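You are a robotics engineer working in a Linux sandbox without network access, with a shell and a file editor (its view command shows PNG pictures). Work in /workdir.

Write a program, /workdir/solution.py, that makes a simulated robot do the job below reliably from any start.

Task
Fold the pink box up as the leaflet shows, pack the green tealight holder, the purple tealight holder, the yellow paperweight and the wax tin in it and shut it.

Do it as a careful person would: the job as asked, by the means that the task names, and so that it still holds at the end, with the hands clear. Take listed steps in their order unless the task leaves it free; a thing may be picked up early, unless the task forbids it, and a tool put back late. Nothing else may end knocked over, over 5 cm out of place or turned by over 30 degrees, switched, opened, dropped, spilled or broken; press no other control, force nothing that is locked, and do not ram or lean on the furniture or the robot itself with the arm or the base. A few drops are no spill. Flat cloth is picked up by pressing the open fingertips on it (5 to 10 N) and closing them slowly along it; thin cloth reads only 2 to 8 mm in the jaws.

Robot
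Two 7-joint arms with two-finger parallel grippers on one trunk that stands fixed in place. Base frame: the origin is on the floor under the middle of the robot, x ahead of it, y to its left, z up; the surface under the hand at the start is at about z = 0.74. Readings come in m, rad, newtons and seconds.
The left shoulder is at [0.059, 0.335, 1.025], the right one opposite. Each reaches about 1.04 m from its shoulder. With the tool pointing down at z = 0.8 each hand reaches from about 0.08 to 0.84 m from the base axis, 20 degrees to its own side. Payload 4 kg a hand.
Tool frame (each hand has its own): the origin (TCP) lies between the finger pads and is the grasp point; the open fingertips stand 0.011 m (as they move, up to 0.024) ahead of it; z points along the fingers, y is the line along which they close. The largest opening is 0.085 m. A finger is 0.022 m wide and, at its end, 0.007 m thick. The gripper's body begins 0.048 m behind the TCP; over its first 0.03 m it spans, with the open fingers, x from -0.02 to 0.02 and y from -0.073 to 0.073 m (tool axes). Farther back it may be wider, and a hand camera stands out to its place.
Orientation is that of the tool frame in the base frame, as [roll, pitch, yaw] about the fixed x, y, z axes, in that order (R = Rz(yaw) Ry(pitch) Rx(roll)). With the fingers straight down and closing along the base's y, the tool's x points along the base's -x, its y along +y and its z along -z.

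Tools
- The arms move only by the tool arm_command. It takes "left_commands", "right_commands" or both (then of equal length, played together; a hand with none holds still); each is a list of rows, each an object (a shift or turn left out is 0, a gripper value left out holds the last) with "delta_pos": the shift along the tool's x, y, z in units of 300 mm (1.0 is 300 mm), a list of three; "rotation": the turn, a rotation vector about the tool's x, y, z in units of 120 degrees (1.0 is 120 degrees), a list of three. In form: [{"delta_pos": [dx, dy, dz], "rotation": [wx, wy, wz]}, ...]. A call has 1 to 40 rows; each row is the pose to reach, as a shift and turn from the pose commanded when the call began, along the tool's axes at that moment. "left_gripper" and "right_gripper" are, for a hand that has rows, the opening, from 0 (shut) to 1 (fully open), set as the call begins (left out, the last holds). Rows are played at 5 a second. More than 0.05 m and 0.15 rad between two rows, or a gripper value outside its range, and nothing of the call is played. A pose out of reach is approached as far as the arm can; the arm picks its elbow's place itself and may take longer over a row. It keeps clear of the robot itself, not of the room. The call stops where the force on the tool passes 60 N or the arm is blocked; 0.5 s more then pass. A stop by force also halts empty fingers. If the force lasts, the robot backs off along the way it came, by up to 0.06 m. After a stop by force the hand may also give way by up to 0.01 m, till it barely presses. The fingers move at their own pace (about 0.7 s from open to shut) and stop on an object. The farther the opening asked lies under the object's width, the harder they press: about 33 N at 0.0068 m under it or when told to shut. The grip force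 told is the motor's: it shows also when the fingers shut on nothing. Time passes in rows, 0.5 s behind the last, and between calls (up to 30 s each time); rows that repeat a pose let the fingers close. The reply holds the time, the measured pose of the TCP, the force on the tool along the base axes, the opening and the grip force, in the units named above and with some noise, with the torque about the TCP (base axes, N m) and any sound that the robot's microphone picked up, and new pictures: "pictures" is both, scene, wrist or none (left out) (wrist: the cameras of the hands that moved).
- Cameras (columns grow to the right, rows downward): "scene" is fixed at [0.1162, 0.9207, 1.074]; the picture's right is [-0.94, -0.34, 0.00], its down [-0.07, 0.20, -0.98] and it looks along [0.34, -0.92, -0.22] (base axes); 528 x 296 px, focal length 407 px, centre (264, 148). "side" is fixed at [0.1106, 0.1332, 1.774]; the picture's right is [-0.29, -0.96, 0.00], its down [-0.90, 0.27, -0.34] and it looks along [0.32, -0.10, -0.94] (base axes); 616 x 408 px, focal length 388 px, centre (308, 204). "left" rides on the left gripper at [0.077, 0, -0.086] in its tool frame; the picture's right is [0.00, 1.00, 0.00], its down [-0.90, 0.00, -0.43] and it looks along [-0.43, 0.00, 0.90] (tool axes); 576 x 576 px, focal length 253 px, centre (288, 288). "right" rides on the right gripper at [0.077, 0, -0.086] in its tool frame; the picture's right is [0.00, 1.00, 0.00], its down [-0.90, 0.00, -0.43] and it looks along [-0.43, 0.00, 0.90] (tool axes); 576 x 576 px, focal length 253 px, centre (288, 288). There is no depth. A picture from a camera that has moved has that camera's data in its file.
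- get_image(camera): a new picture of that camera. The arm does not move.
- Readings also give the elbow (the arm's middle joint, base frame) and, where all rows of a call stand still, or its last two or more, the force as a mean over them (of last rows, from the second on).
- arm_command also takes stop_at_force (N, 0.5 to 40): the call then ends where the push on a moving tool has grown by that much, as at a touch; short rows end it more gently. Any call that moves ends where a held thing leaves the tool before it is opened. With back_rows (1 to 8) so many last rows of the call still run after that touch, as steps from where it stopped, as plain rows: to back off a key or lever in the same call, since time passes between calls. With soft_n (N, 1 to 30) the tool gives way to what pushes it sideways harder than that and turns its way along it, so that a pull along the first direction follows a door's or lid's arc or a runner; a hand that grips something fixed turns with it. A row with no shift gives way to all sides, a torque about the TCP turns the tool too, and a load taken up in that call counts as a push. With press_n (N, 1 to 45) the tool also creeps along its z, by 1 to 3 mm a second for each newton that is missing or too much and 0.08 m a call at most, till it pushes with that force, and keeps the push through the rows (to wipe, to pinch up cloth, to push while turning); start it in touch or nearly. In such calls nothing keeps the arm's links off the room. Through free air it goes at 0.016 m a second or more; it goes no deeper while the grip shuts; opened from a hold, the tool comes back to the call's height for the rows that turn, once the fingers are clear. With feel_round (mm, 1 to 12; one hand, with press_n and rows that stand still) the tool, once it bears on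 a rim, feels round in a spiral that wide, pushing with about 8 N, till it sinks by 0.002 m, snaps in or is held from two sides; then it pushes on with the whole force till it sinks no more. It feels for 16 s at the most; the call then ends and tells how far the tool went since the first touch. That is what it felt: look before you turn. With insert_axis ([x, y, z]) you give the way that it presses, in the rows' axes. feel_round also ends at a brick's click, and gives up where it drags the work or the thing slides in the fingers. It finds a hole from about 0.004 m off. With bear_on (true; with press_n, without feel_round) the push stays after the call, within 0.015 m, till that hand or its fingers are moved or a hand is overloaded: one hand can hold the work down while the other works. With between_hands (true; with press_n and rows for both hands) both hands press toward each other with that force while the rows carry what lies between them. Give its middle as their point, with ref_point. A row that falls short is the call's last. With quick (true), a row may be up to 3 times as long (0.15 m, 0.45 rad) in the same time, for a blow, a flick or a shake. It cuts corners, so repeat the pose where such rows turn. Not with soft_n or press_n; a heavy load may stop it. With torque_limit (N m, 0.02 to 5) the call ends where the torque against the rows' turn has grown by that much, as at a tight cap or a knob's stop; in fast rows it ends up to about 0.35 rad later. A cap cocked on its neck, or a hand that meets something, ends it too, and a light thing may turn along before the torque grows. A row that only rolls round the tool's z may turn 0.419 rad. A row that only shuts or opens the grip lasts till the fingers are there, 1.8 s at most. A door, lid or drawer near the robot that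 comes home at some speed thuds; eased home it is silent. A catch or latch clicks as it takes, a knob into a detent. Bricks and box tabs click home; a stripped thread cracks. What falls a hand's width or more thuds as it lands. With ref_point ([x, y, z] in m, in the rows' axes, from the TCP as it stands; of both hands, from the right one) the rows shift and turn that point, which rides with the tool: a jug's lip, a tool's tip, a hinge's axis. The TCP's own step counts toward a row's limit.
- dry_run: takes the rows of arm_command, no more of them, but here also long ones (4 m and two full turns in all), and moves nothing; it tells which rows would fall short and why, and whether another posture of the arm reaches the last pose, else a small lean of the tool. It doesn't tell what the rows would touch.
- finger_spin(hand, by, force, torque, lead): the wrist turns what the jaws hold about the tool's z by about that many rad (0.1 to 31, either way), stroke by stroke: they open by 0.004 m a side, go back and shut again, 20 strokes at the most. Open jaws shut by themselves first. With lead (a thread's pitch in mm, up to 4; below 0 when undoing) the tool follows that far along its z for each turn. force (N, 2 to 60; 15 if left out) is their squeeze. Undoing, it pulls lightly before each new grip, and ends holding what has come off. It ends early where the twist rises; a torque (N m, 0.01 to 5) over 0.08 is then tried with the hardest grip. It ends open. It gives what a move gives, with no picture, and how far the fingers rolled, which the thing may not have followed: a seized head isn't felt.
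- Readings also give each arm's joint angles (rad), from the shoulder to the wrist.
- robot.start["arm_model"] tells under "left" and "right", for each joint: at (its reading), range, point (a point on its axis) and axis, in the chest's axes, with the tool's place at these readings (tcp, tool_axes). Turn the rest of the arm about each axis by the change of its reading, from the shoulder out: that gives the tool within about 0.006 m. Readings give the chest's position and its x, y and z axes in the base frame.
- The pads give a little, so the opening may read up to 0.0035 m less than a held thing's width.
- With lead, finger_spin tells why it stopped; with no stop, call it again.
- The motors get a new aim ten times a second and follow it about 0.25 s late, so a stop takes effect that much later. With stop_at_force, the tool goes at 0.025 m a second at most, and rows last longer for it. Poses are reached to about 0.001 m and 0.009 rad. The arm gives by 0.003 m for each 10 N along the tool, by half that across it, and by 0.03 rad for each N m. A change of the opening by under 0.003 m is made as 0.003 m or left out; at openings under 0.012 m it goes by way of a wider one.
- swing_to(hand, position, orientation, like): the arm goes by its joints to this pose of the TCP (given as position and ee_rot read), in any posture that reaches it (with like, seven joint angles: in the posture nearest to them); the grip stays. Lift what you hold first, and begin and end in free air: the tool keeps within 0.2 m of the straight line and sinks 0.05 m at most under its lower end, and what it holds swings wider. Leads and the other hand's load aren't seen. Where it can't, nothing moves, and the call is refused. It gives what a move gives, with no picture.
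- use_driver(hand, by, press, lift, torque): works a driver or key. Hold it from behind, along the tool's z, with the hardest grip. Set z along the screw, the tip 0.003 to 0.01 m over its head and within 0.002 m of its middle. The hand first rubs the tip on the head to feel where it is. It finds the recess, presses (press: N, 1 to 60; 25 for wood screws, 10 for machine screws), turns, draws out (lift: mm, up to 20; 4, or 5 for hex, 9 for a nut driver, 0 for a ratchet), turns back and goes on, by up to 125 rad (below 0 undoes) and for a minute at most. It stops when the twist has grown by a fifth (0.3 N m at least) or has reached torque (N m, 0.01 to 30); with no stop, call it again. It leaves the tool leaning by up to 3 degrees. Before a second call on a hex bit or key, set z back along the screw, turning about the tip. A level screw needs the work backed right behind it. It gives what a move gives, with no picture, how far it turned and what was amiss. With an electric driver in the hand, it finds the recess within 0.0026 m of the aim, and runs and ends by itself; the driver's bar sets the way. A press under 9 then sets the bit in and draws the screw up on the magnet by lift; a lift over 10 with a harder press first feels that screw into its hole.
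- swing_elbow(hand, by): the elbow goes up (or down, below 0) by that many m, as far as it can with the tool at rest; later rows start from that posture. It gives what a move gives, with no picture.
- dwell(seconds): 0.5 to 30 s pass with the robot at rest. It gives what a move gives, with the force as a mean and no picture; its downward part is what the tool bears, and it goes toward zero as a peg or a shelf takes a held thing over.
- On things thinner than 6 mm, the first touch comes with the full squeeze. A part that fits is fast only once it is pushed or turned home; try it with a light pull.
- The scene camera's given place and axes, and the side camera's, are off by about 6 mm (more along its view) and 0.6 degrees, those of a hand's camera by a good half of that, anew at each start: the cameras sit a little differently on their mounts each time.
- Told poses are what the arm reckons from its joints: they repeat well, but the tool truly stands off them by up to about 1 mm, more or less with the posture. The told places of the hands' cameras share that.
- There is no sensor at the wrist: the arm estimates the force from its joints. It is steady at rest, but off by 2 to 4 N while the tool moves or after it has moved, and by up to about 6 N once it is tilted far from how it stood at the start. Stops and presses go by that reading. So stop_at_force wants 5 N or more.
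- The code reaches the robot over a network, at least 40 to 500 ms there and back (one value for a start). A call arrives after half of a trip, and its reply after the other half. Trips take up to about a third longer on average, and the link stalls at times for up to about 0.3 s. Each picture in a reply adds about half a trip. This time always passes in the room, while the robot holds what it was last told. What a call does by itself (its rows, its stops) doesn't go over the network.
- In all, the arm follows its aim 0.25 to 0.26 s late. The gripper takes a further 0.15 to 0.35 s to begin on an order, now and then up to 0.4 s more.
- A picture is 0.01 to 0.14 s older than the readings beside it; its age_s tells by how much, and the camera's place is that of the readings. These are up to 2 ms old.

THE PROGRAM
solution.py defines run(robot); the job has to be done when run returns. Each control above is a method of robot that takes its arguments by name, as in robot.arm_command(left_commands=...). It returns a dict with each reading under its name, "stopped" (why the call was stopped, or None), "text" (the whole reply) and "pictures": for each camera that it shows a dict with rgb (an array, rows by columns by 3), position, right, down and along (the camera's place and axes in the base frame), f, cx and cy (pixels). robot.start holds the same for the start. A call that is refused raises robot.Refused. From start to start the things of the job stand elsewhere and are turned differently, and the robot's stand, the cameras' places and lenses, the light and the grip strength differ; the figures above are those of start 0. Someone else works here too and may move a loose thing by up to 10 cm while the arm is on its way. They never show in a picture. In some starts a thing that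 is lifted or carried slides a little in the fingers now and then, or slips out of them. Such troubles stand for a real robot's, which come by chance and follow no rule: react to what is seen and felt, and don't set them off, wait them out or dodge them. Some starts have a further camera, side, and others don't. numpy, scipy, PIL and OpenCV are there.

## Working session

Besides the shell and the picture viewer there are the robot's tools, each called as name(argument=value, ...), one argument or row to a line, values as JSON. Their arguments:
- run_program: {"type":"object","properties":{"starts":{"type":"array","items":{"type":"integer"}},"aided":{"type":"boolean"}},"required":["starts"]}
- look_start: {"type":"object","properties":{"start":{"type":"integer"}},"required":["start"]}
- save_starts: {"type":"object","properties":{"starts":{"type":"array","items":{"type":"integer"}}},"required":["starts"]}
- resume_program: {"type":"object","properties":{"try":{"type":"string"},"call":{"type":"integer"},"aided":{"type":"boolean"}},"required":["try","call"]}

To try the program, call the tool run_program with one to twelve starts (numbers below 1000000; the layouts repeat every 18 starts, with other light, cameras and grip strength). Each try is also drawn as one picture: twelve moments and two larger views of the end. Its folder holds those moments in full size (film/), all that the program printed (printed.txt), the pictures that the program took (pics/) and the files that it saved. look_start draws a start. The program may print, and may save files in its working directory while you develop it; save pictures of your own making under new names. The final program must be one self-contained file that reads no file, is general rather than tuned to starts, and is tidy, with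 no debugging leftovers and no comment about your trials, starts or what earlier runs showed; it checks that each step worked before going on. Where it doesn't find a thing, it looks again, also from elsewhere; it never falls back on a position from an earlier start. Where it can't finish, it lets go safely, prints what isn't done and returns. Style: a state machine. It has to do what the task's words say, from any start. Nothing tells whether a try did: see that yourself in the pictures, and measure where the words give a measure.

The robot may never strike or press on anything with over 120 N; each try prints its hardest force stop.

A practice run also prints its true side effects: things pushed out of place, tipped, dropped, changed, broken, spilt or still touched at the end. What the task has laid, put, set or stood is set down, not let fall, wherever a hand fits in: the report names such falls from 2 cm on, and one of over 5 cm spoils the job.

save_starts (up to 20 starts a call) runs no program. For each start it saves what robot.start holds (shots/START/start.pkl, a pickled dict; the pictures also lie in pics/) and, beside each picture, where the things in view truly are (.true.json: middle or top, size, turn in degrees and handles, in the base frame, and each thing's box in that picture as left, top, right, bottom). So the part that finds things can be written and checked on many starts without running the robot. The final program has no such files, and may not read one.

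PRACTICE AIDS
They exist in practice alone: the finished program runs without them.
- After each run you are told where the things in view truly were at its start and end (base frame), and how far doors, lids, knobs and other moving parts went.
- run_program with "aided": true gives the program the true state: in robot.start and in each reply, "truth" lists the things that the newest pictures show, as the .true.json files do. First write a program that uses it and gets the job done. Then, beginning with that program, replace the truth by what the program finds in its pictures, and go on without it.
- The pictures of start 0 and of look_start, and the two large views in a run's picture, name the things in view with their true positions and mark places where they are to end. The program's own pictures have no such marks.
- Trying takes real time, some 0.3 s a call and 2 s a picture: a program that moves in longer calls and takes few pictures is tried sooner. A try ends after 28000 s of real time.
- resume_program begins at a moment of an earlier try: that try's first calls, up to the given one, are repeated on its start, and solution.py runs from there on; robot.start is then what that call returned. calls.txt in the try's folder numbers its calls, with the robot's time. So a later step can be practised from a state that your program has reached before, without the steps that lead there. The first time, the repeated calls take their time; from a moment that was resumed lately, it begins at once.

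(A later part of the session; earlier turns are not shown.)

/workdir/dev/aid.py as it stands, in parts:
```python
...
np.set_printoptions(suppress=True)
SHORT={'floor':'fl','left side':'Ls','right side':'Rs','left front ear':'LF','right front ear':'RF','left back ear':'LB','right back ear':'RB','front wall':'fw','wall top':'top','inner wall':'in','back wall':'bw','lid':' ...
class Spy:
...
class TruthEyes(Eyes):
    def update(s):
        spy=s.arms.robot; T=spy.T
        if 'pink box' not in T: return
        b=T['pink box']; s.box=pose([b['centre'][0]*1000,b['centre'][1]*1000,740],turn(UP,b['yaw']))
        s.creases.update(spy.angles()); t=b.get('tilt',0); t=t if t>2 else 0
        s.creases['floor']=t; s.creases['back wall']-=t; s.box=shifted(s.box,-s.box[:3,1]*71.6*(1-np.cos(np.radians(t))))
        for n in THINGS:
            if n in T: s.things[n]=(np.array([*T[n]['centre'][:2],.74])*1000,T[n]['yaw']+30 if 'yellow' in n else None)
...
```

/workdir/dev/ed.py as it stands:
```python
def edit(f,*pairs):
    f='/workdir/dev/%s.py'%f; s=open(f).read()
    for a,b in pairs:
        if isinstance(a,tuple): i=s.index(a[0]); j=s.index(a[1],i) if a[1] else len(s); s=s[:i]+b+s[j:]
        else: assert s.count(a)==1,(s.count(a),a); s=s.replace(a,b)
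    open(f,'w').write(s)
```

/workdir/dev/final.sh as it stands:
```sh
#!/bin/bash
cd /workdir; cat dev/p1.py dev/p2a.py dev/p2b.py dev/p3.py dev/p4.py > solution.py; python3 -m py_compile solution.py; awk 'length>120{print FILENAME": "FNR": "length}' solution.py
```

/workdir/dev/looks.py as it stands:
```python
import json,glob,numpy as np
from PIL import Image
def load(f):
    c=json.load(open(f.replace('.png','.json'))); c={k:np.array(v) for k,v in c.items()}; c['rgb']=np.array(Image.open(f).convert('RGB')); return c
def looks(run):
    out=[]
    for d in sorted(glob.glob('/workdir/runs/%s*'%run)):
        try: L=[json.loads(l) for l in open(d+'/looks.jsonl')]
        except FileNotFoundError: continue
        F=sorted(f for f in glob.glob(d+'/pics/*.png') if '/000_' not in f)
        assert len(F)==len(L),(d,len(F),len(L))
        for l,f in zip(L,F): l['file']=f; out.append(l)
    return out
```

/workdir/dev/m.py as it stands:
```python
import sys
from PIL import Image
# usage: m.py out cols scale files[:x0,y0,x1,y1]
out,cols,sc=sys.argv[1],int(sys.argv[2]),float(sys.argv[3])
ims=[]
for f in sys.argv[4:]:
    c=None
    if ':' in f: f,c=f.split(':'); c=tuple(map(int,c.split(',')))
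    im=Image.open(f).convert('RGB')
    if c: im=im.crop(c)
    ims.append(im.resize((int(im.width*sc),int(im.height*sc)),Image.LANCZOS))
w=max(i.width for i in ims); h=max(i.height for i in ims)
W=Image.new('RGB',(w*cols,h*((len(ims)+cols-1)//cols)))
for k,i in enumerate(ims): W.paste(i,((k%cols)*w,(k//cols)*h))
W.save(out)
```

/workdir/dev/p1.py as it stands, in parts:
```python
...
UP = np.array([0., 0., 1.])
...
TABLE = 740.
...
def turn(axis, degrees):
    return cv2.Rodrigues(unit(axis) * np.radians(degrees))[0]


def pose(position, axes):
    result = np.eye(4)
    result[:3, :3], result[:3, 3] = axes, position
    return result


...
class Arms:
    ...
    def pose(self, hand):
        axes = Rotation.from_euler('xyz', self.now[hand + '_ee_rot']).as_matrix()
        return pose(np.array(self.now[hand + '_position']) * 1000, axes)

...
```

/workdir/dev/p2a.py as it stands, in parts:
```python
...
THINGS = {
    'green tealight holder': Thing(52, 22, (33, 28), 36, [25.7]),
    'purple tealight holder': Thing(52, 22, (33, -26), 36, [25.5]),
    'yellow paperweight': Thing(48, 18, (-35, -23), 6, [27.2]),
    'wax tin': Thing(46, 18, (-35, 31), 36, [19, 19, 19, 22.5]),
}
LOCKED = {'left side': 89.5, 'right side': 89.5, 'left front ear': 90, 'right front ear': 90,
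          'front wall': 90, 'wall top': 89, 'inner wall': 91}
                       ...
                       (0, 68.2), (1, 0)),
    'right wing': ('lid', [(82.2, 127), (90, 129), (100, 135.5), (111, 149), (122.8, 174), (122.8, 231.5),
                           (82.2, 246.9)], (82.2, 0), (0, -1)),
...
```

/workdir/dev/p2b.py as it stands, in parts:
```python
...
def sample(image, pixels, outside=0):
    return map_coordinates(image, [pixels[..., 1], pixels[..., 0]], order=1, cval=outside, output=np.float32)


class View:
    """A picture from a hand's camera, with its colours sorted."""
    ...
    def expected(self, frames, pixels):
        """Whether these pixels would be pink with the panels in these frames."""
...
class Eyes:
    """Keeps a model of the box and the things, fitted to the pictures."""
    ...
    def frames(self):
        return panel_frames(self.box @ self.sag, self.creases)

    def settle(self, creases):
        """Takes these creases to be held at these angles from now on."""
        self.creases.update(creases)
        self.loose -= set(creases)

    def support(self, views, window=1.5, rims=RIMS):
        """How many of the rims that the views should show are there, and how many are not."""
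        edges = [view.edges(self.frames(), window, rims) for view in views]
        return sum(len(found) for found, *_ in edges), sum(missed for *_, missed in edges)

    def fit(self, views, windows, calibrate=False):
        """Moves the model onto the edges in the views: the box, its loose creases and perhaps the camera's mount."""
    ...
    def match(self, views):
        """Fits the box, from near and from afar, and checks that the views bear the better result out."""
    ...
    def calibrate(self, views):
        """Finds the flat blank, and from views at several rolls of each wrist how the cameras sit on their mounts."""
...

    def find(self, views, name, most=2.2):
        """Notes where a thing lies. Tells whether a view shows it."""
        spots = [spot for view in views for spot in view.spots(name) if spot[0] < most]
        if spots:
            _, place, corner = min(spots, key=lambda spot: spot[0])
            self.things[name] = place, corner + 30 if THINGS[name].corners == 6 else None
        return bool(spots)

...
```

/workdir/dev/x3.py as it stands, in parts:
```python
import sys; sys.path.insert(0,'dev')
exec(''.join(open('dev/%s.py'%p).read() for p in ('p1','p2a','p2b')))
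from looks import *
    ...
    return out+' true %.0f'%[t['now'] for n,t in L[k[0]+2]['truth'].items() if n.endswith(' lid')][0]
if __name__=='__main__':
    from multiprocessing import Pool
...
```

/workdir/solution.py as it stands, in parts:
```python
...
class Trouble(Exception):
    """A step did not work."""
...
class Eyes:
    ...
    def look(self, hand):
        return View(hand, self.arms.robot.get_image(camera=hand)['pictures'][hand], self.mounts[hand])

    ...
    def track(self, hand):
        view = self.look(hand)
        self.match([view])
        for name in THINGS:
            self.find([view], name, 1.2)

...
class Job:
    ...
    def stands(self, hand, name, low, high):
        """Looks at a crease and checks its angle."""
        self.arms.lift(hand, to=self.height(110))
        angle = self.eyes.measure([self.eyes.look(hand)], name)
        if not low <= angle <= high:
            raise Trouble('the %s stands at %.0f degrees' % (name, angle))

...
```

run_program(
  starts=[45,46,47,48,49],
)

```text
start 45: the program ran to its end; ended at 1132 s after 459 calls; force stops 0; side effects: none; picture: runs/058_start45/film.png
truly, at the start (base frame, m): pink box middle [0.483, 0.058, 0.741], turned -77.0 degrees; green tealight holder middle [0.397, 0.323, 0.751], turned -176.0 degrees; pink box inside top [0.485, 0.058, 0.743], turned -77.0 degrees; purple tealight holder middle [0.321, -0.124, 0.751], turned -72.0 degrees; yellow paperweight middle [0.443, -0.169, 0.749], turned -160.0 degrees; wax tin middle [0.4, 0.241, 0.749], turned 48.0 degrees; pink box right side middle [0.509, -0.051, 0.741], turned to 0.0 degrees (shut 90.0, open 0.0); pink box right back ear middle [0.602, -0.028, 0.741], turned to 0.0 degrees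 (shut 90.0, open 0.0); pink box right front ear middle [0.414, -0.073, 0.741], turned to -0.0 degrees (shut 90.0, open 0.0); pink box left side middle [0.458, 0.166, 0.741], turned to 0.0 degrees (shut 90.0, open 0.0); pink box left back ear middle [0.551, 0.188, 0.741], turned to 0.0 degrees (shut 90.0, open 0.0); pink box back wall middle [0.577, 0.08, 0.741], turned to -0.0 degrees (shut 90.0, open 0.0); pink box right lid wing middle [0.692, 0.004, 0.741], turned to 0.0 degrees (shut 90.0, open 0.0); pink box front wall middle [0.39, 0.035, 0.741], turned to -0.0 degrees (shut 90.0, open 0.0); pink box left front ear middle [0.363, 0.143, 0.741], turned to -0.0 degrees (shut 90.0, open 0.0); pink box left lid wing middle [0.645, 0.199, 0.741], turned to 0.0 degrees (shut 90.0, open 0.0)
truly, at the end (base frame, m): pink box middle [0.404, 0.046, 0.741], turned -76.0 degrees; green tealight holder middle [0.441, 0.021, 0.754], turned 168.0 degrees; pink box inside top [0.405, 0.046, 0.743], turned -76.0 degrees; purple tealight holder middle [0.388, 0.004, 0.754], turned -72.0 degrees; yellow paperweight middle [0.374, 0.072, 0.752], turned -167.0 degrees; wax tin middle [0.426, 0.086, 0.752], turned 47.0 degrees; pink box left lid wing middle [0.386, 0.126, 0.77], turned to 90.1 degrees (shut 90.0, open 0.0); pink box left side middle [0.383, 0.13, 0.766], turned to 89.4 degrees (shut 90.0, open 0.0); pink box right side middle [0.424, -0.038, 0.766], turned to 89.4 degrees (shut 90.0, open 0.0); pink box right lid wing middle [0.426, -0.033, 0.77], turned to 89.5 degrees (shut 90.0, open 0.0); pink box left back ear middle [0.456, 0.12, 0.766], turned to 89.6 degrees (shut 90.0, open 0.0); pink box right front ear middle [0.351, -0.026, 0.766], turned to 89.6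 degrees (shut 90.0, open 0.0); folded teal t-shirt middle [0.446, -0.445, 0.771], turned -89.0 degrees; folded teal t-shirt middle [0.449, -0.441, 0.75], turned -91.0 degrees; pink box right back ear middle [0.484, 0.005, 0.766], turned to 89.6 degrees (shut 90.0, open 0.0); pink box left front ear middle [0.323, 0.085, 0.766], turned to 89.6 degrees (shut 90.0, open 0.0)
truly, parts that move: pink box right side turns from 90 (shut) to 0 (open) degrees: 0 at the start, 0 to 135.6 on the way, 89.4 at the end; pink box right back ear turns from 90 (shut) to 0 (open) degrees: 0 at the start, -2 to 162.7 on the way, 89.6 at the end; pink box right front ear turns from 90 (shut) to 0 (open) degrees: -0 at the start, -2 to 163.7 on the way, 89.6 at the end; pink box left side turns from 90 (shut) to 0 (open) degrees: 0 at the start, 0 to 135.6 on the way, 89.4 at the end; pink box left back ear turns from 90 (shut) to 0 (open) degrees: 0 at the start, -2.1 to 162 on the way, 89.6 at the end; pink box back wall turns from 90 (shut) to 0 (open) degrees: -0 at the start, -1.7 to 90.5 on the way, 90 at the end; pink box right lid wing turns from 90 (shut) to 0 (open) degrees: 0 at the start, 0 to 170.5 on the way, 89.5 at the end; pink box front wall turns from 90 (shut) to 0 (open) degrees: -0 at the start, -0.1 to 90.6 on the way, 89.4 at the end
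Could not shut the lid: the lid stands at 123 degrees.
The box is folded, packed and shut.

start 46: the program ran to its end; ended at 953 s after 451 calls; force stops 0; side effects: none; picture: runs/058_start46/film.png
truly, at the start (base frame, m): pink box middle [0.507, 0.036, 0.741], turned -84.0 degrees; green tealight holder middle [0.431, 0.244, 0.751], turned 161.0 degrees; pink box inside top [0.509, 0.036, 0.743], turned -84.0 degrees; purple tealight holder middle [0.62, -0.221, 0.751], turned -137.0 degrees; yellow paperweight middle [0.516, -0.297, 0.749], turned -167.0 degrees; wax tin middle [0.579, 0.263, 0.749], turned 124.0 degrees; pink box right side middle [0.52, -0.074, 0.741], turned to 0.0 degrees (shut 90.0, open 0.0); pink box right front ear middle [0.423, -0.085, 0.741], turned to -0.0 degrees (shut 90.0, open 0.0); pink box left side middle [0.495, 0.147, 0.741], turned to 0.0 degrees (shut 90.0, open 0.0); pink box left back ear middle [0.59, 0.157, 0.741], turned to 0.0 degrees (shut 90.0, open 0.0); pink box right back ear middle [0.615, -0.064, 0.741], turned to 0.0 degrees (shut 90.0, open 0.0); pink box left front ear middle [0.398, 0.136, 0.741], turned to -0.0 degrees (shut 90.0, open 0.0); folded teal t-shirt middle [0.496, -0.495, 0.771], turned -89.0 degrees; folded teal t-shirt middle [0.499, -0.49, 0.75], turned -91.0 degrees; pink box left lid wing middle [0.685, 0.157, 0.741], turned to 0.0 degrees (shut 90.0, open 0.0); pink box back wall middle [0.603, 0.047, 0.741], turned to -0.0 degrees (shut 90.0, open 0.0)
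truly, at the end (base frame, m): pink box middle [0.408, 0.026, 0.741], turned -82.0 degrees; green tealight holder middle [0.441, -0.006, 0.754], turned 154.0 degrees; pink box inside top [0.41, 0.026, 0.743], turned -82.0 degrees; purple tealight holder middle [0.385, -0.011, 0.754], turned -113.0 degrees; yellow paperweight middle [0.378, 0.056, 0.752], turned -171.0 degrees; wax tin middle [0.434, 0.066, 0.752], turned 118.0 degrees; pink box left lid wing middle [0.399, 0.108, 0.77], turned to 89.0 degrees (shut 90.0, open 0.0); pink box left side middle [0.396, 0.112, 0.766], turned to 89.3 degrees (shut 90.0, open 0.0); pink box right side middle [0.421, -0.06, 0.766], turned to 89.3 degrees (shut 90.0, open 0.0); pink box right lid wing middle [0.422, -0.056, 0.77], turned to 88.0 degrees (shut 90.0, open 0.0); pink box left back ear middle [0.467, 0.094, 0.766], turned to 89.8 degrees (shut 90.0, open 0.0); pink box right front ear middle [0.349, -0.041, 0.766], turned to 89.6 degrees (shut 90.0, open 0.0); pink box right back ear middle [0.484, -0.023, 0.766], turned to 89.8 degrees (shut 90.0, open 0.0); pink box left front ear middle [0.332, 0.073, 0.766], turned to 89.6 degrees (shut 90.0, open 0.0); pink box lid middle [0.413, 0.026, 0.789], turned to 91.4 degrees (shut 90.0, open 0.0); pink box wall top middle [0.34, 0.016, 0.791], turned to 85.0 degrees (shut 90.0, open 0.0)
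truly, parts that move: pink box right side turns from 90 (shut) to 0 (open) degrees: 0 at the start, 0 to 135.7 on the way, 89.3 at the end; pink box right front ear turns from 90 (shut) to 0 (open) degrees: -0 at the start, -2.1 to 161.3 on the way, 89.6 at the end; pink box left side turns from 90 (shut) to 0 (open) degrees: 0 at the start, 0 to 135.6 on the way, 89.3 at the end; pink box left back ear turns from 90 (shut) to 0 (open) degrees: 0 at the start, -2 to 161.1 on the way, 89.8 at the end; pink box right back ear turns from 90 (shut) to 0 (open) degrees: 0 at the start, -2.1 to 162.3 on the way, 89.8 at the end; pink box left front ear turns from 90 (shut) to 0 (open) degrees: -0 at the start, -2 to 161.7 on the way, 89.6 at the end; pink box left lid wing turns from 90 (shut) to 0 (open) degrees: 0 at the start, 0 to 171.4 on the way, 89 at the end; pink box back wall turns from 90 (shut) to 0 (open) degrees: -0 at the start, -1.3 to 90.5 on the way, 90.3 at the end
Could not pack the yellow paperweight: the yellow paperweight is not between the fingers.
The box is folded, packed and shut.

start 47: the program ran to its end; ended at 1167 s after 462 calls; force stops 0; side effects: none; picture: runs/058_start47/film.png
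truly, at the start (base frame, m): pink box middle [0.493, -0.002, 0.741], turned -71.0 degrees; green tealight holder middle [0.379, 0.303, 0.751], turned 111.0 degrees; pink box inside top [0.494, -0.001, 0.743], turned -71.0 degrees; purple tealight holder middle [0.698, -0.126, 0.751], turned -175.0 degrees; yellow paperweight middle [0.651, -0.269, 0.749], turned -55.0 degrees; wax tin middle [0.512, 0.289, 0.749], turned -155.0 degrees; pink box right front ear middle [0.436, -0.138, 0.741], turned to -0.0 degrees (shut 90.0, open 0.0); pink box right side middle [0.528, -0.107, 0.741], turned to 0.0 degrees (shut 90.0, open 0.0); pink box left back ear middle [0.548, 0.134, 0.741], turned to 0.0 degrees (shut 90.0, open 0.0); pink box right back ear middle [0.619, -0.076, 0.741], turned to 0.0 degrees (shut 90.0, open 0.0); pink box left lid wing middle [0.64, 0.154, 0.741], turned to 0.0 degrees (shut 90.0, open 0.0); pink box left side middle [0.457, 0.103, 0.741], turned to 0.0 degrees (shut 90.0, open 0.0); pink box front wall middle [0.401, -0.033, 0.741], turned to -0.0 degrees (shut 90.0, open 0.0); pink box wall top middle [0.375, -0.042, 0.741], turned to -0.0 degrees (shut 90.0, open 0.0); folded teal t-shirt middle [0.446, -0.445, 0.771], turned -89.0 degrees; pink box inner wall middle [0.349, -0.051, 0.741], turned to 0.0 degrees (shut 90.0, open 0.0)
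truly, at the end (base frame, m): pink box middle [0.403, -0.03, 0.741], turned -73.0 degrees; green tealight holder middle [0.444, -0.052, 0.754], turned 113.0 degrees; pink box inside top [0.404, -0.03, 0.743], turned -73.0 degrees; purple tealight holder middle [0.388, -0.069, 0.754], turned -158.0 degrees; yellow paperweight middle [0.369, -0.003, 0.752], turned -43.0 degrees; wax tin middle [0.42, 0.012, 0.752], turned -154.0 degrees; folded teal t-shirt middle [0.446, -0.445, 0.771], turned -89.0 degrees; folded teal t-shirt middle [0.449, -0.44, 0.75], turned -91.0 degrees; pink box right side middle [0.428, -0.113, 0.766], turned to 89.5 degrees (shut 90.0, open 0.0); pink box right lid wing middle [0.431, -0.107, 0.77], turned to 90.1 degrees (shut 90.0, open 0.0); pink box left lid wing middle [0.383, 0.05, 0.77], turned to 90.2 degrees (shut 90.0, open 0.0); pink box left side middle [0.377, 0.053, 0.766], turned to 89.5 degrees (shut 90.0, open 0.0); pink box left back ear middle [0.451, 0.047, 0.766], turned to 89.5 degrees (shut 90.0, open 0.0); pink box right front ear middle [0.354, -0.105, 0.766], turned to 89.6 degrees (shut 90.0, open 0.0); pink box right back ear middle [0.486, -0.066, 0.766], turned to 89.5 degrees (shut 90.0, open 0.0); pink box wall top middle [0.337, -0.05, 0.791], turned to 87.8 degrees (shut 90.0, open 0.0)
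truly, parts that move: pink box right front ear turns from 90 (shut) to 0 (open) degrees: -0 at the start, -1.9 to 162.1 on the way, 89.6 at the end; pink box right side turns from 90 (shut) to 0 (open) degrees: 0 at the start, 0 to 135.5 on the way, 89.5 at the end; pink box left back ear turns from 90 (shut) to 0 (open) degrees: 0 at the start, -1.9 to 162.7 on the way, 89.5 at the end; pink box right back ear turns from 90 (shut) to 0 (open) degrees: 0 at the start, -1.9 to 160.1 on the way, 89.5 at the end; pink box left lid wing turns from 90 (shut) to 0 (open) degrees: 0 at the start, 0 to 170.7 on the way, 90.2 at the end; pink box left side turns from 90 (shut) to 0 (open) degrees: 0 at the start, 0 to 135.5 on the way, 89.5 at the end; pink box front wall turns from 90 (shut) to 0 (open) degrees: -0 at the start, -0.1 to 90.6 on the way, 89.4 at the end; pink box wall top turns from 90 (shut) to 0 (open) degrees: -0 at the start, -0 to 89.9 on the way, 87.8 at the end
Could not shut the lid: the lid is not seen.
The box is folded, packed and shut.

start 48: the program ran to its end; ended at 938 s after 434 calls; force stops 0; side effects: none; picture: runs/058_start48/film.png
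truly, at the start (base frame, m): pink box middle [0.565, -0.034, 0.741], turned -43.0 degrees; green tealight holder middle [0.388, 0.23, 0.751], turned -157.0 degrees; pink box inside top [0.566, -0.033, 0.743], turned -43.0 degrees; purple tealight holder middle [0.829, -0.171, 0.751], turned 38.0 degrees; yellow paperweight middle [0.651, -0.186, 0.749], turned -83.0 degrees; wax tin middle [0.445, 0.1, 0.749], turned -133.0 degrees; pink box inner wall middle [0.461, -0.145, 0.741], turned to -0.0 degrees (shut 90.0, open 0.0); pink box right front ear middle [0.579, -0.181, 0.741], turned to -0.0 degrees (shut 90.0, open 0.0); pink box wall top middle [0.48, -0.125, 0.741], turned to -0.0 degrees (shut 90.0, open 0.0); pink box front wall middle [0.499, -0.104, 0.741], turned to -0.0 degrees (shut 90.0, open 0.0); pink box right side middle [0.646, -0.11, 0.741], turned to 0.0 degrees (shut 90.0, open 0.0); pink box left front ear middle [0.417, -0.029, 0.741], turned to -0.0 degrees (shut 90.0, open 0.0); pink box left back ear middle [0.549, 0.112, 0.741], turned to 0.0 degrees (shut 90.0, open 0.0); pink box left side middle [0.483, 0.042, 0.741], turned to 0.0 degrees (shut 90.0, open 0.0); pink box left lid wing middle [0.621, 0.174, 0.741], turned to 0.0 degrees (shut 90.0, open 0.0); pink box right back ear middle [0.711, -0.039, 0.741], turned to 0.0 degrees (shut 90.0, open 0.0)
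truly, at the end (base frame, m): pink box middle [0.514, -0.09, 0.741], turned -43.0 degrees; green tealight holder middle [0.56, -0.091, 0.754], turned -140.0 degrees; pink box inside top [0.515, -0.089, 0.743], turned -43.0 degrees; purple tealight holder middle [0.524, -0.134, 0.754], turned 89.0 degrees; yellow paperweight middle [0.474, -0.085, 0.752], turned -73.0 degrees; wax tin middle [0.512, -0.044, 0.752], turned -116.0 degrees; pink box left back ear middle [0.516, 0.0, 0.766], turned to 89.7 degrees (shut 90.0, open 0.0); pink box right front ear middle [0.51, -0.179, 0.766], turned to 89.6 degrees (shut 90.0, open 0.0); pink box wall top middle [0.467, -0.14, 0.791], turned to 89.1 degrees (shut 90.0, open 0.0); pink box left lid wing middle [0.455, -0.032, 0.77], turned to 88.5 degrees (shut 90.0, open 0.0); pink box left side middle [0.45, -0.031, 0.766], turned to 89.3 degrees (shut 90.0, open 0.0); pink box front wall middle [0.465, -0.143, 0.766], turned to 89.4 degrees (shut 90.0, open 0.0); pink box inner wall middle [0.47, -0.138, 0.766], turned to 90.1 degrees (shut 90.0, open 0.0); pink box lid flap middle [0.472, -0.135, 0.767], turned to 88.8 degrees (shut 90.0, open 0.0); pink box back wall middle [0.562, -0.037, 0.766], turned to 90.1 degrees (shut 90.0, open 0.0); pink box right side middle [0.578, -0.149, 0.766], turned to 89.3 degrees (shut 90.0, open 0.0)
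truly, parts that move: pink box inner wall turns from 90 (shut) to 0 (open) degrees: -0 at the start, -1.8 to 133.9 on the way, 90.1 at the end; pink box right front ear turns from 90 (shut) to 0 (open) degrees: -0 at the start, -1.7 to 164.3 on the way, 89.6 at the end; pink box wall top turns from 90 (shut) to 0 (open) degrees: -0 at the start, -1.3 to 91.4 on the way, 89.1 at the end; pink box front wall turns from 90 (shut) to 0 (open) degrees: -0 at the start, -0.1 to 90.6 on the way, 89.4 at the end; pink box right side turns from 90 (shut) to 0 (open) degrees: 0 at the start, 0 to 135.3 on the way, 89.3 at the end; pink box left front ear turns from 90 (shut) to 0 (open) degrees: -0 at the start, -4.3 to 160.7 on the way, 89.6 at the end; pink box left back ear turns from 90 (shut) to 0 (open) degrees: 0 at the start, -4.3 to 163.1 on the way, 89.7 at the end; pink box left side turns from 90 (shut) to 0 (open) degrees: 0 at the start, 0 to 136.9 on the way, 89.3 at the end
The box is folded, packed and shut.

start 49: the program ran to its end; ended at 965 s after 424 calls; force stops 0; side effects: none; picture: runs/058_start49/film.png
truly, at the start (base frame, m): pink box middle [0.486, 0.017, 0.741], turned -104.0 degrees; green tealight holder middle [0.58, 0.227, 0.751], turned 88.0 degrees; pink box inside top [0.487, 0.017, 0.743], turned -104.0 degrees; purple tealight holder middle [0.454, -0.193, 0.751], turned 41.0 degrees; yellow paperweight middle [0.48, -0.286, 0.749], turned 71.0 degrees; wax tin middle [0.356, 0.223, 0.749], turned -65.0 degrees; pink box left side middle [0.513, 0.125, 0.741], turned to 0.0 degrees (shut 90.0, open 0.0); pink box left front ear middle [0.418, 0.149, 0.741], turned to -0.0 degrees (shut 90.0, open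 0.0); pink box left back ear middle [0.606, 0.102, 0.741], turned to 0.0 degrees (shut 90.0, open 0.0); pink box right side middle [0.458, -0.09, 0.741], turned to 0.0 degrees (shut 90.0, open 0.0); pink box right front ear middle [0.364, -0.066, 0.741], turned to -0.0 degrees (shut 90.0, open 0.0); pink box left lid wing middle [0.695, 0.068, 0.741], turned to 0.0 degrees (shut 90.0, open 0.0); pink box right back ear middle [0.551, -0.114, 0.741], turned to 0.0 degrees (shut 90.0, open 0.0); pink box front wall middle [0.392, 0.041, 0.741], turned to -0.0 degrees (shut 90.0, open 0.0); pink box back wall middle [0.579, -0.006, 0.741], turned to -0.0 degrees (shut 90.0, open 0.0); pink box wall top middle [0.365, 0.048, 0.741], turned to -0.0 degrees (shut 90.0, open 0.0)
truly, at the end (base frame, m): pink box middle [0.381, 0.049, 0.741], turned -106.0 degrees; green tealight holder middle [0.401, 0.009, 0.754], turned 72.0 degrees; pink box inside top [0.383, 0.049, 0.743], turned -106.0 degrees; purple tealight holder middle [0.347, 0.024, 0.754], turned 40.0 degrees; yellow paperweight middle [0.369, 0.089, 0.752], turned 104.0 degrees; wax tin middle [0.424, 0.075, 0.752], turned -66.0 degrees; pink box left side middle [0.405, 0.133, 0.766], turned to 89.3 degrees (shut 90.0, open 0.0); pink box left lid wing middle [0.407, 0.127, 0.771], turned to 89.8 degrees (shut 90.0, open 0.0); pink box right back ear middle [0.431, -0.026, 0.766], turned to 89.5 degrees (shut 90.0, open 0.0); pink box right lid wing middle [0.362, -0.031, 0.771], turned to 89.9 degrees (shut 90.0, open 0.0); pink box right side middle [0.358, -0.034, 0.766], turned to 89.3 degrees (shut 90.0, open 0.0); pink box left front ear middle [0.331, 0.123, 0.766], turned to 89.6 degrees (shut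 90.0, open 0.0); pink box left back ear middle [0.463, 0.088, 0.766], turned to 89.5 degrees (shut 90.0, open 0.0); pink box back wall middle [0.451, 0.03, 0.766], turned to 88.9 degrees (shut 90.0, open 0.0); pink box wall top middle [0.315, 0.068, 0.791], turned to 85.0 degrees (shut 90.0, open 0.0); pink box lid middle [0.387, 0.048, 0.789], turned to 92.3 degrees (shut 90.0, open 0.0)
truly, parts that move: pink box left side turns from 90 (shut) to 0 (open) degrees: 0 at the start, 0 to 134.7 on the way, 89.3 at the end; pink box left front ear turns from 90 (shut) to 0 (open) degrees: -0 at the start, -1 to 163.9 on the way, 89.6 at the end; pink box left back ear turns from 90 (shut) to 0 (open) degrees: 0 at the start, -1 to 161.1 on the way, 89.5 at the end; pink box right side turns from 90 (shut) to 0 (open) degrees: 0 at the start, 0 to 135.6 on the way, 89.3 at the end; pink box right front ear turns from 90 (shut) to 0 (open) degrees: -0 at the start, -2 to 161.7 on the way, 89.6 at the end; pink box left lid wing turns from 90 (shut) to 0 (open) degrees: 0 at the start, 0 to 170.6 on the way, 89.8 at the end; pink box right back ear turns from 90 (shut) to 0 (open) degrees: 0 at the start, -1.9 to 161.8 on the way, 89.5 at the end; pink box front wall turns from 90 (shut) to 0 (open) degrees: -0 at the start, -0.1 to 90.6 on the way, 89.4 at the end
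The box is folded, packed and shut.
```

```bash
cd /workdir; for s in 45 47; do ls runs/058_start$s/pics/*.png | tail -11 | xargs -n1 basename | tr '\n' ' '; echo; done; ls runs/058_start45/film; python3 dev/m.py dev/a.png 4 0.6 $(for s in 45 47; do ls runs/058_start$s/pics/*.png | tail -9 | sed -n '1p;2p;7p;9p'; done)
```

```text
448_left.png 458_left.png 471_left.png 473_left.png 481_left.png 482_right.png 487_left.png 488_right.png 494_left.png 511_left.png 513_left.png 
449_right.png 459_right.png 472_right.png 474_right.png 482_left.png 483_right.png 487_left.png 488_right.png 494_right.png 513_right.png 515_right.png 
00_0s.png
01_45s.png
02_81s.png
03_128s.png
04_183s.png
05_259s.png
06_372s.png
07_515s.png
08_710s.png
09_831s.png
10_971s.png
11_1132s.png
```

View /workdir/dev/a.png

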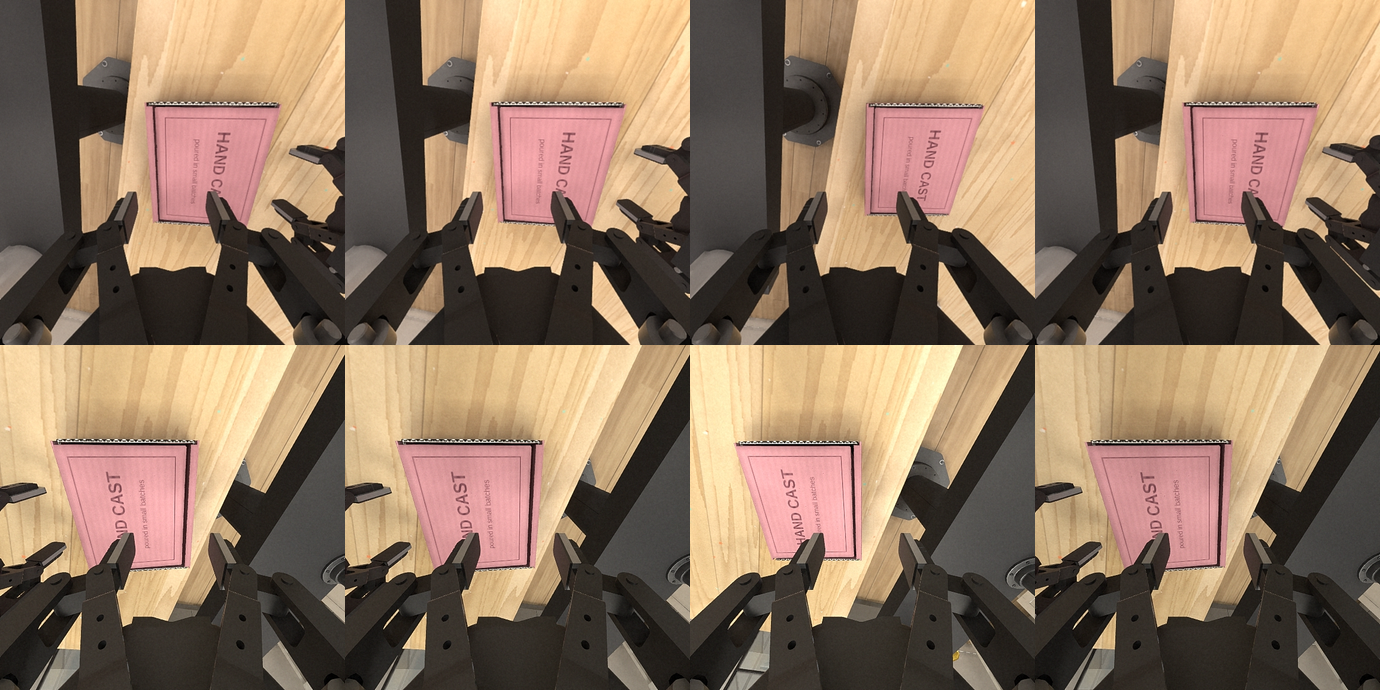

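```bash
cd /workdir && cat > dev/x4.py <<'E'
import sys; sys.path.insert(0,'dev')
exec(''.join(open('dev/%s.py'%p).read() for p in ('p1','p2a','p2b')))
from looks import *
END={'056_start38':(403,-65,-103),'056_start39':(352,25,-97),'056_start42':(395,-33,-61),'056_start43':(369,49,-101),'056_start44':(424,34,-108),'058_start45':(404,46,-76),'058_start46':(408,26,-82),'058_start47':(403,-30,-73),'058_start48':(514,-90,-43),'058_start49':(381,49,-106)}
def one(d):
    F=sorted(f for f in glob.glob('runs/'+d+'/pics/*.png') if '/000_' not in f); E=Eyes(None)
    V=lambda f:View(f[-9:-4].strip('_'),load(f),E.mounts[f[-9:-4].strip('_')])
    E.calibrate([V(f) for f in F[:6]]); out=d; rng=np.random.default_rng(0)
    if d[-2:] in ('45','47'): F=F[:-7]
    for f in (F[-1],F[-3],F[-4]):
        out+=' |'; v=V(f)
        for k in range(4 if f==F[-1] else 2):
            x,y,a=END[d]; E.box=pose([x+rng.uniform(-4,4),y+rng.uniform(-4,4),TABLE],turn(UP,a+rng.uniform(-1,1))); E.sag=np.eye(4)
            E.creases.update({'back wall':89,'lid':92,'flap':88,'left wing':89,'right wing':89}); E.loose={'back wall','lid','flap'}
            E.settle({**LOCKED,'left back ear':90,'right back ear':90})
            try: E.match([v]); out+=' %.0f/%.0f%s'%(E.creases['back wall'],E.creases['lid'],str(tuple(map(int,E.support([v],2)))).replace(' ',''))
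            except Trouble: out+=' FAIL'
        out+=' seen%d'%sum(E.find([v],n) for n in THINGS)
    return out
if __name__=='__main__':
    from multiprocessing import Pool
    for r in Pool(2).map(one,END): print(r)
E
OMP_NUM_THREADS=1 python3 dev/x4.py
```

```text
056_start38 | 86/94(141,12) 86/93(124,11) 86/94(143,12) 86/93(134,12) seen0 | 92/93(103,32) 92/93(104,30) seen0 | 92/92(109,18) 92/92(109,18) seen4
056_start39 | 88/92(154,6) 88/92(154,6) 88/92(154,6) 88/92(154,6) seen0 | 91/92(97,21) 91/92(97,21) seen0 | 92/92(117,17) 91/87(137,18) seen4
056_start42 | 88/92(126,7) 88/92(126,7) 88/92(126,7) 88/92(126,7) seen0 | 92/92(118,33) 92/92(118,33) seen0 | 92/93(96,27) 116/91(150,45) seen4
056_start43 | 88/92(108,9) 88/92(108,9) 88/92(107,10) 88/92(107,10) seen0 | FAIL FAIL seen0 | 92/92(95,23) 92/92(95,23) seen4
056_start44 | 88/92(138,10) 88/92(140,7) 88/92(139,9) 88/92(124,9) seen0 | 91/92(96,24) 91/92(97,24) seen0 | FAIL 90/92(88,28) seen4
058_start45 | 88/91(136,3) 88/92(133,3) 88/92(133,3) 88/91(146,3) seen0 | 92/92(110,28) 92/92(110,28) seen0 | 91/88(103,26) 154/93(132,34) seen4
058_start46 | 88/92(127,11) 88/92(110,10) 88/92(130,10) 88/92(126,9) seen0 | 91/92(104,30) 91/92(104,30) seen0 | 92/92(100,29) 91/87(121,32) seen4
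058_start47 | 85/92(103,32) 85/92(102,32) 85/95(111,8) 85/92(102,33) seen0 | 91/92(98,26) 91/92(98,26) seen0 | 90/89(125,24) 91/92(102,24) seen4
058_start48 | 87/92(107,12) 87/92(118,12) 87/92(117,11) 98/92(132,13) seen0 | 91/92(108,33) 91/92(108,33) seen0 | 91/87(77,22) 91/87(76,22) seen2
058_start49 | 87/92(141,10) 87/92(143,10) 87/92(141,10) 87/92(142,9) seen0 | 91/93(111,29) 91/93(111,29) seen0 | 92/93(86,26) 92/92(91,29) seen4
```

```bash
cd /workdir && python3 - <<'E'
s=open('dev/x4.py').read()
i=s.index("            try: E.match"); j=s.index("    return out")
s=s[:i]+"""            try: E.match([v])
            except Trouble: out+=' FAIL'; continue
            bw,lid=E.creases['back wall'],E.creases['lid']
            def sc(b,l):
                E.creases.update({'back wall':b,'lid':l}); return np.dot(E.support([v],5),(1,-2))
            shut=max(sc(bw,l) for l in (lid,87,90,93,96)); o1=max((sc(bw,l),l) for l in range(0,84,3)); o2=max((sc(b,l),b,l) for b in (35,50,65) for l in range(0,40,6))
            out+=' %d %d@%d %d@%d,%d;'%(shut,*o1,*o2)
"""+s[j:]
s=s.replace("range(4 if f==F[-1] else 2)","range(2 if f==F[-1] else 1)")
open('dev/x4.py','w').write(s)
E
time OMP_NUM_THREADS=1 python3 dev/x4.py
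```

```text
056_start38 | 126 90@72 -72@65,6; 134 90@72 -72@50,6; | 59 89@27 -130@35,0; | 97 31@81 -7@65,18;
056_start39 | 164 157@66 -23@65,6; 164 157@66 -23@65,6; | 58 107@30 -115@65,12; | 115 55@81 29@65,18;
056_start42 | 139 124@66 -50@65,6; 139 132@30 -50@65,6; | 64 110@27 -95@50,12; | 98 41@81 9@35,24;
056_start43 | 109 64@75 -74@65,30; 109 64@75 -74@65,30; | FAIL | 54 -10@81 -62@35,30;
056_start44 | 127 71@69 -72@65,6; 142 84@69 -59@65,6; | 54 86@30 -113@65,0; | 49 -12@81 -31@65,24;
058_start45 | 149 105@63 -63@50,18; 149 105@63 -63@50,18; | 63 91@27 -124@50,12; | 71 28@81 12@35,18;
058_start46 | 111 68@66 -90@35,6; 111 71@66 -87@35,6; | 47 88@27 -136@50,12; | 53 24@81 5@35,18;
058_start47 | 123 86@72 -59@35,6; 121 83@72 -59@35,6; | 46 78@27 -112@65,24; | 100 64@81 21@65,18;
058_start48 | 103 62@69 -85@65,0; 109 65@39 -85@65,0; | 45 90@30 -113@65,0; | FAIL
058_start49 | 124 75@72 -78@65,6; 126 72@72 -81@65,6; | 56 80@30 -134@65,0; | 52 40@81 2@35,30;
real	0m35.757s
user	0m58.698s
sys	0m0.366s
```

```bash
cd /workdir && python3 - <<'E'
import sys; sys.path.insert(0,'dev')
from ed import edit
edit('p2b',("""    def find(self, views, name, most=2.2):""","""    def overhang(self, view):
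        \"\"\"The share of the largest patch of pink that lies outside the model.\"\"\"
        patches = cv2.connectedComponents(view.card)[1]
        pixels = np.argwhere(patches == np.argmax(np.bincount(patches[patches > 0])))[::7, ::-1]
        return 1 - np.mean(view.expected(self.frames(), pixels))

    def find(self, views, name, most=2.2):"""))
s=open('dev/x4.py').read()
i=s.index("            bw,lid=E"); j=s.index("    return out")
s=s[:i]+"""            out+=' %.3f(%.0f)'%(E.overhang(v),E.creases['lid'])
"""+s[j:]
s=s.replace("range(2 if f==F[-1] else 1)","range(5 if f==F[-1] else 2)")
open('dev/x4.py','w').write(s)
E
time OMP_NUM_THREADS=1 python3 dev/x4.py
```

```text
056_start38 | 0.002(94) 0.001(93) 0.002(94) 0.001(93) 0.001(93) | 0.306(93) 0.305(93) | 0.665(92) 0.664(92)
056_start39 | 0.003(92) 0.003(92) 0.003(92) 0.003(92) 0.003(92) | 0.275(92) 0.275(92) | 0.648(87) 0.648(87)
056_start42 | 0.005(92) 0.005(92) 0.005(92) 0.005(92) 0.004(92) | 0.287(92) 0.287(92) | 0.748(91) 0.751(93)
056_start43 | 0.004(92) 0.004(92) 0.004(92) 0.003(92) 0.003(92) | FAIL FAIL | 0.680(92) 0.684(92)
056_start44 | 0.003(92) 0.003(92) 0.003(92) 0.003(92) 0.003(92) | 0.298(92) 0.298(92) | 0.763(92) 0.762(92)
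058_start45 | 0.005(91) 0.006(92) 0.005(92) 0.006(91) 0.006(92) | 0.275(92) 0.275(92) | 0.632(93) 0.637(83)
058_start46 | 0.004(92) 0.004(92) 0.004(92) 0.004(92) 0.004(92) | 0.276(92) 0.276(92) | 0.820(87) 0.819(92)
058_start47 | 0.002(92) 0.002(92) 0.002(95) 0.002(92) 0.002(92) | 0.273(92) 0.273(92) | 0.594(92) 0.596(92)
058_start48 | 0.004(92) 0.004(92) 0.004(92) 0.066(92) 0.004(92) | 0.295(92) 0.295(92) | 0.723(87) 0.723(87)
058_start49 | 0.002(92) 0.002(92) 0.003(92) 0.003(92) 0.003(92) | 0.301(93) 0.301(93) | 0.830(92) 0.830(92)
real	0m28.189s
user	0m46.610s
sys	0m0.356s
```

```bash
cd /workdir && python3 - <<'E'
import sys; sys.path.insert(0,'dev')
from ed import edit
edit('p2b',("np.bincount(patches[patches > 0])","np.bincount(patches[patches > 0], minlength=1)"))
s=open('dev/x4.py').read()
s=s.replace("try: E.match([v])","try: E.fit([v],(6,3,2))").replace("    return out","""        if f==F[-1]:
            g=np.mgrid[0:576:3,0:576:3].reshape(2,-1).T.astype(float); g=g[sample(v.hidden,g)==0]; a=E.expected(E.frames(),g)
            for l in (84,80,75,65):
                E.creases['lid']=l; b=E.expected(E.frames(),g); out+=' [%d: %.3f]'%(l,(b*(1-a)).sum()/b.sum())
    return out""")
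open('dev/x4.py','w').write(s)
E
time OMP_NUM_THREADS=1 python3 dev/x4.py
```

```text
multiprocessing.pool.RemoteTraceback: 
"""
Traceback (most recent call last):
  File "/workdir/dev/x4.py", line 20, in one
    g=np.mgrid[0:576:3,0:576:3].reshape(2,-1).T.astype(float); g=g[sample(v.hidden,g)==0]; a=E.expected(E.frames(),g)
                                                                                             ^^^^^^^^^^
AttributeError: 'Eyes' object has no attribute 'expected'
"""

The above exception was the direct cause of the following exception:

Traceback (most recent call last):
  File "/workdir/dev/x4.py", line 26, in <module>
    for r in Pool(2).map(one,END): print(r)
             ~~~~~~~~~~~^^^^^^^^^
AttributeError: 'Eyes' object has no attribute 'expected'

real	0m8.125s
user	0m13.708s
sys	0m0.235s
```

```bash
cd /workdir && sed -i 's/E\.expected/v.expected/g' dev/x4.py; OMP_NUM_THREADS=1 python3 dev/x4.py
```

```text
056_start38 | 0.002(94) 0.027(92) 0.002(94) 0.001(92) 0.001(92) [84: 0.020] [80: 0.033] [75: 0.051] [65: 0.092] | 0.306(93) 0.305(93) | 0.664(91) 0.664(92)
056_start39 | 0.003(92) 0.003(92) 0.003(92) 0.063(92) 0.044(92) [84: 0.007] [80: 0.023] [75: 0.038] [65: 0.086] | 0.275(92) 0.275(92) | 0.649(92) 0.648(92)
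056_start42 | 0.005(92) 0.005(92) 0.005(92) 0.006(92) 0.004(92) [84: 0.019] [80: 0.032] [75: 0.050] [65: 0.095] | 0.287(92) 0.287(92) | 0.748(91) 0.751(93)
056_start43 | 0.004(92) 0.003(92) 0.004(92) 0.003(92) 0.002(92) [84: 0.009] [80: 0.021] [75: 0.041] [65: 0.095] | 0.268(92) 0.270(92) | 0.680(92) 0.683(92)
056_start44 | 0.003(92) 0.003(92) 0.003(92) 0.002(92) 0.003(92) [84: 0.023] [80: 0.037] [75: 0.056] [65: 0.099] | 0.298(92) 0.298(92) | 0.763(92) 0.762(92)
058_start45 | 0.005(91) 0.006(92) 0.005(92) 0.006(91) 0.006(92) [84: 0.021] [80: 0.034] [75: 0.052] [65: 0.092] | 0.275(92) 0.275(92) | 0.632(93) 0.637(83)
058_start46 | 0.004(92) 0.003(92) 0.004(92) 0.004(92) 0.004(92) [84: 0.022] [80: 0.036] [75: 0.053] [65: 0.094] | 0.276(92) 0.276(92) | 0.818(92) 0.818(92)
058_start47 | 0.002(92) 0.002(92) 0.002(95) 0.002(92) 0.000(92) [84: 0.015] [80: 0.026] [75: 0.043] [65: 0.086] | 0.273(92) 0.273(92) | 0.594(92) 0.596(92)
058_start48 | 0.004(92) 0.004(92) 0.004(92) 0.004(92) 0.002(92) [84: 0.013] [80: 0.027] [75: 0.045] [65: 0.088] | 0.295(92) 0.295(92) | 0.723(92) 0.723(92)
058_start49 | 0.002(92) 0.002(92) 0.003(92) 0.002(92) 0.003(92) [84: 0.025] [80: 0.040] [75: 0.057] [65: 0.101] | 0.301(93) 0.301(93) | 0.830(92) 0.830(92)
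```

```bash
cd /workdir && python3 - <<'E'
import sys; sys.path.insert(0,'dev')
from ed import edit
edit('p3',("""        eyes.track(hand)
        self.stands(hand, 'lid', 84, 110)
""","""        view = eyes.look(hand)
        eyes.match([view])
        if eyes.overhang(view) > .02 or eyes.creases['lid'] < 84:
            raise Trouble('the lid does not stay shut')
"""))
E
dev/final.sh; mkdir -p dev/bak15 && cp dev/p*.py solution.py dev/bak15/; ls runs/058_start46/pics/*.png | tail -22 | xargs -n1 basename | tr '\n' ' '; python3 dev/m.py dev/a.png 4 0.55 $(ls runs/058_start46/pics/*.png | tail -16 | head -8)
```

```text
364_left.png 371_left.png 379_left.png 384_right.png 391_right.png 398_right.png 404_right.png 418_left.png 419_right.png 423_left.png 424_right.png 429_right.png 436_right.png 444_right.png 449_left.png 456_left.png 463_left.png 469_right.png 477_left.png 487_left.png 500_left.png 502_left.png 
```

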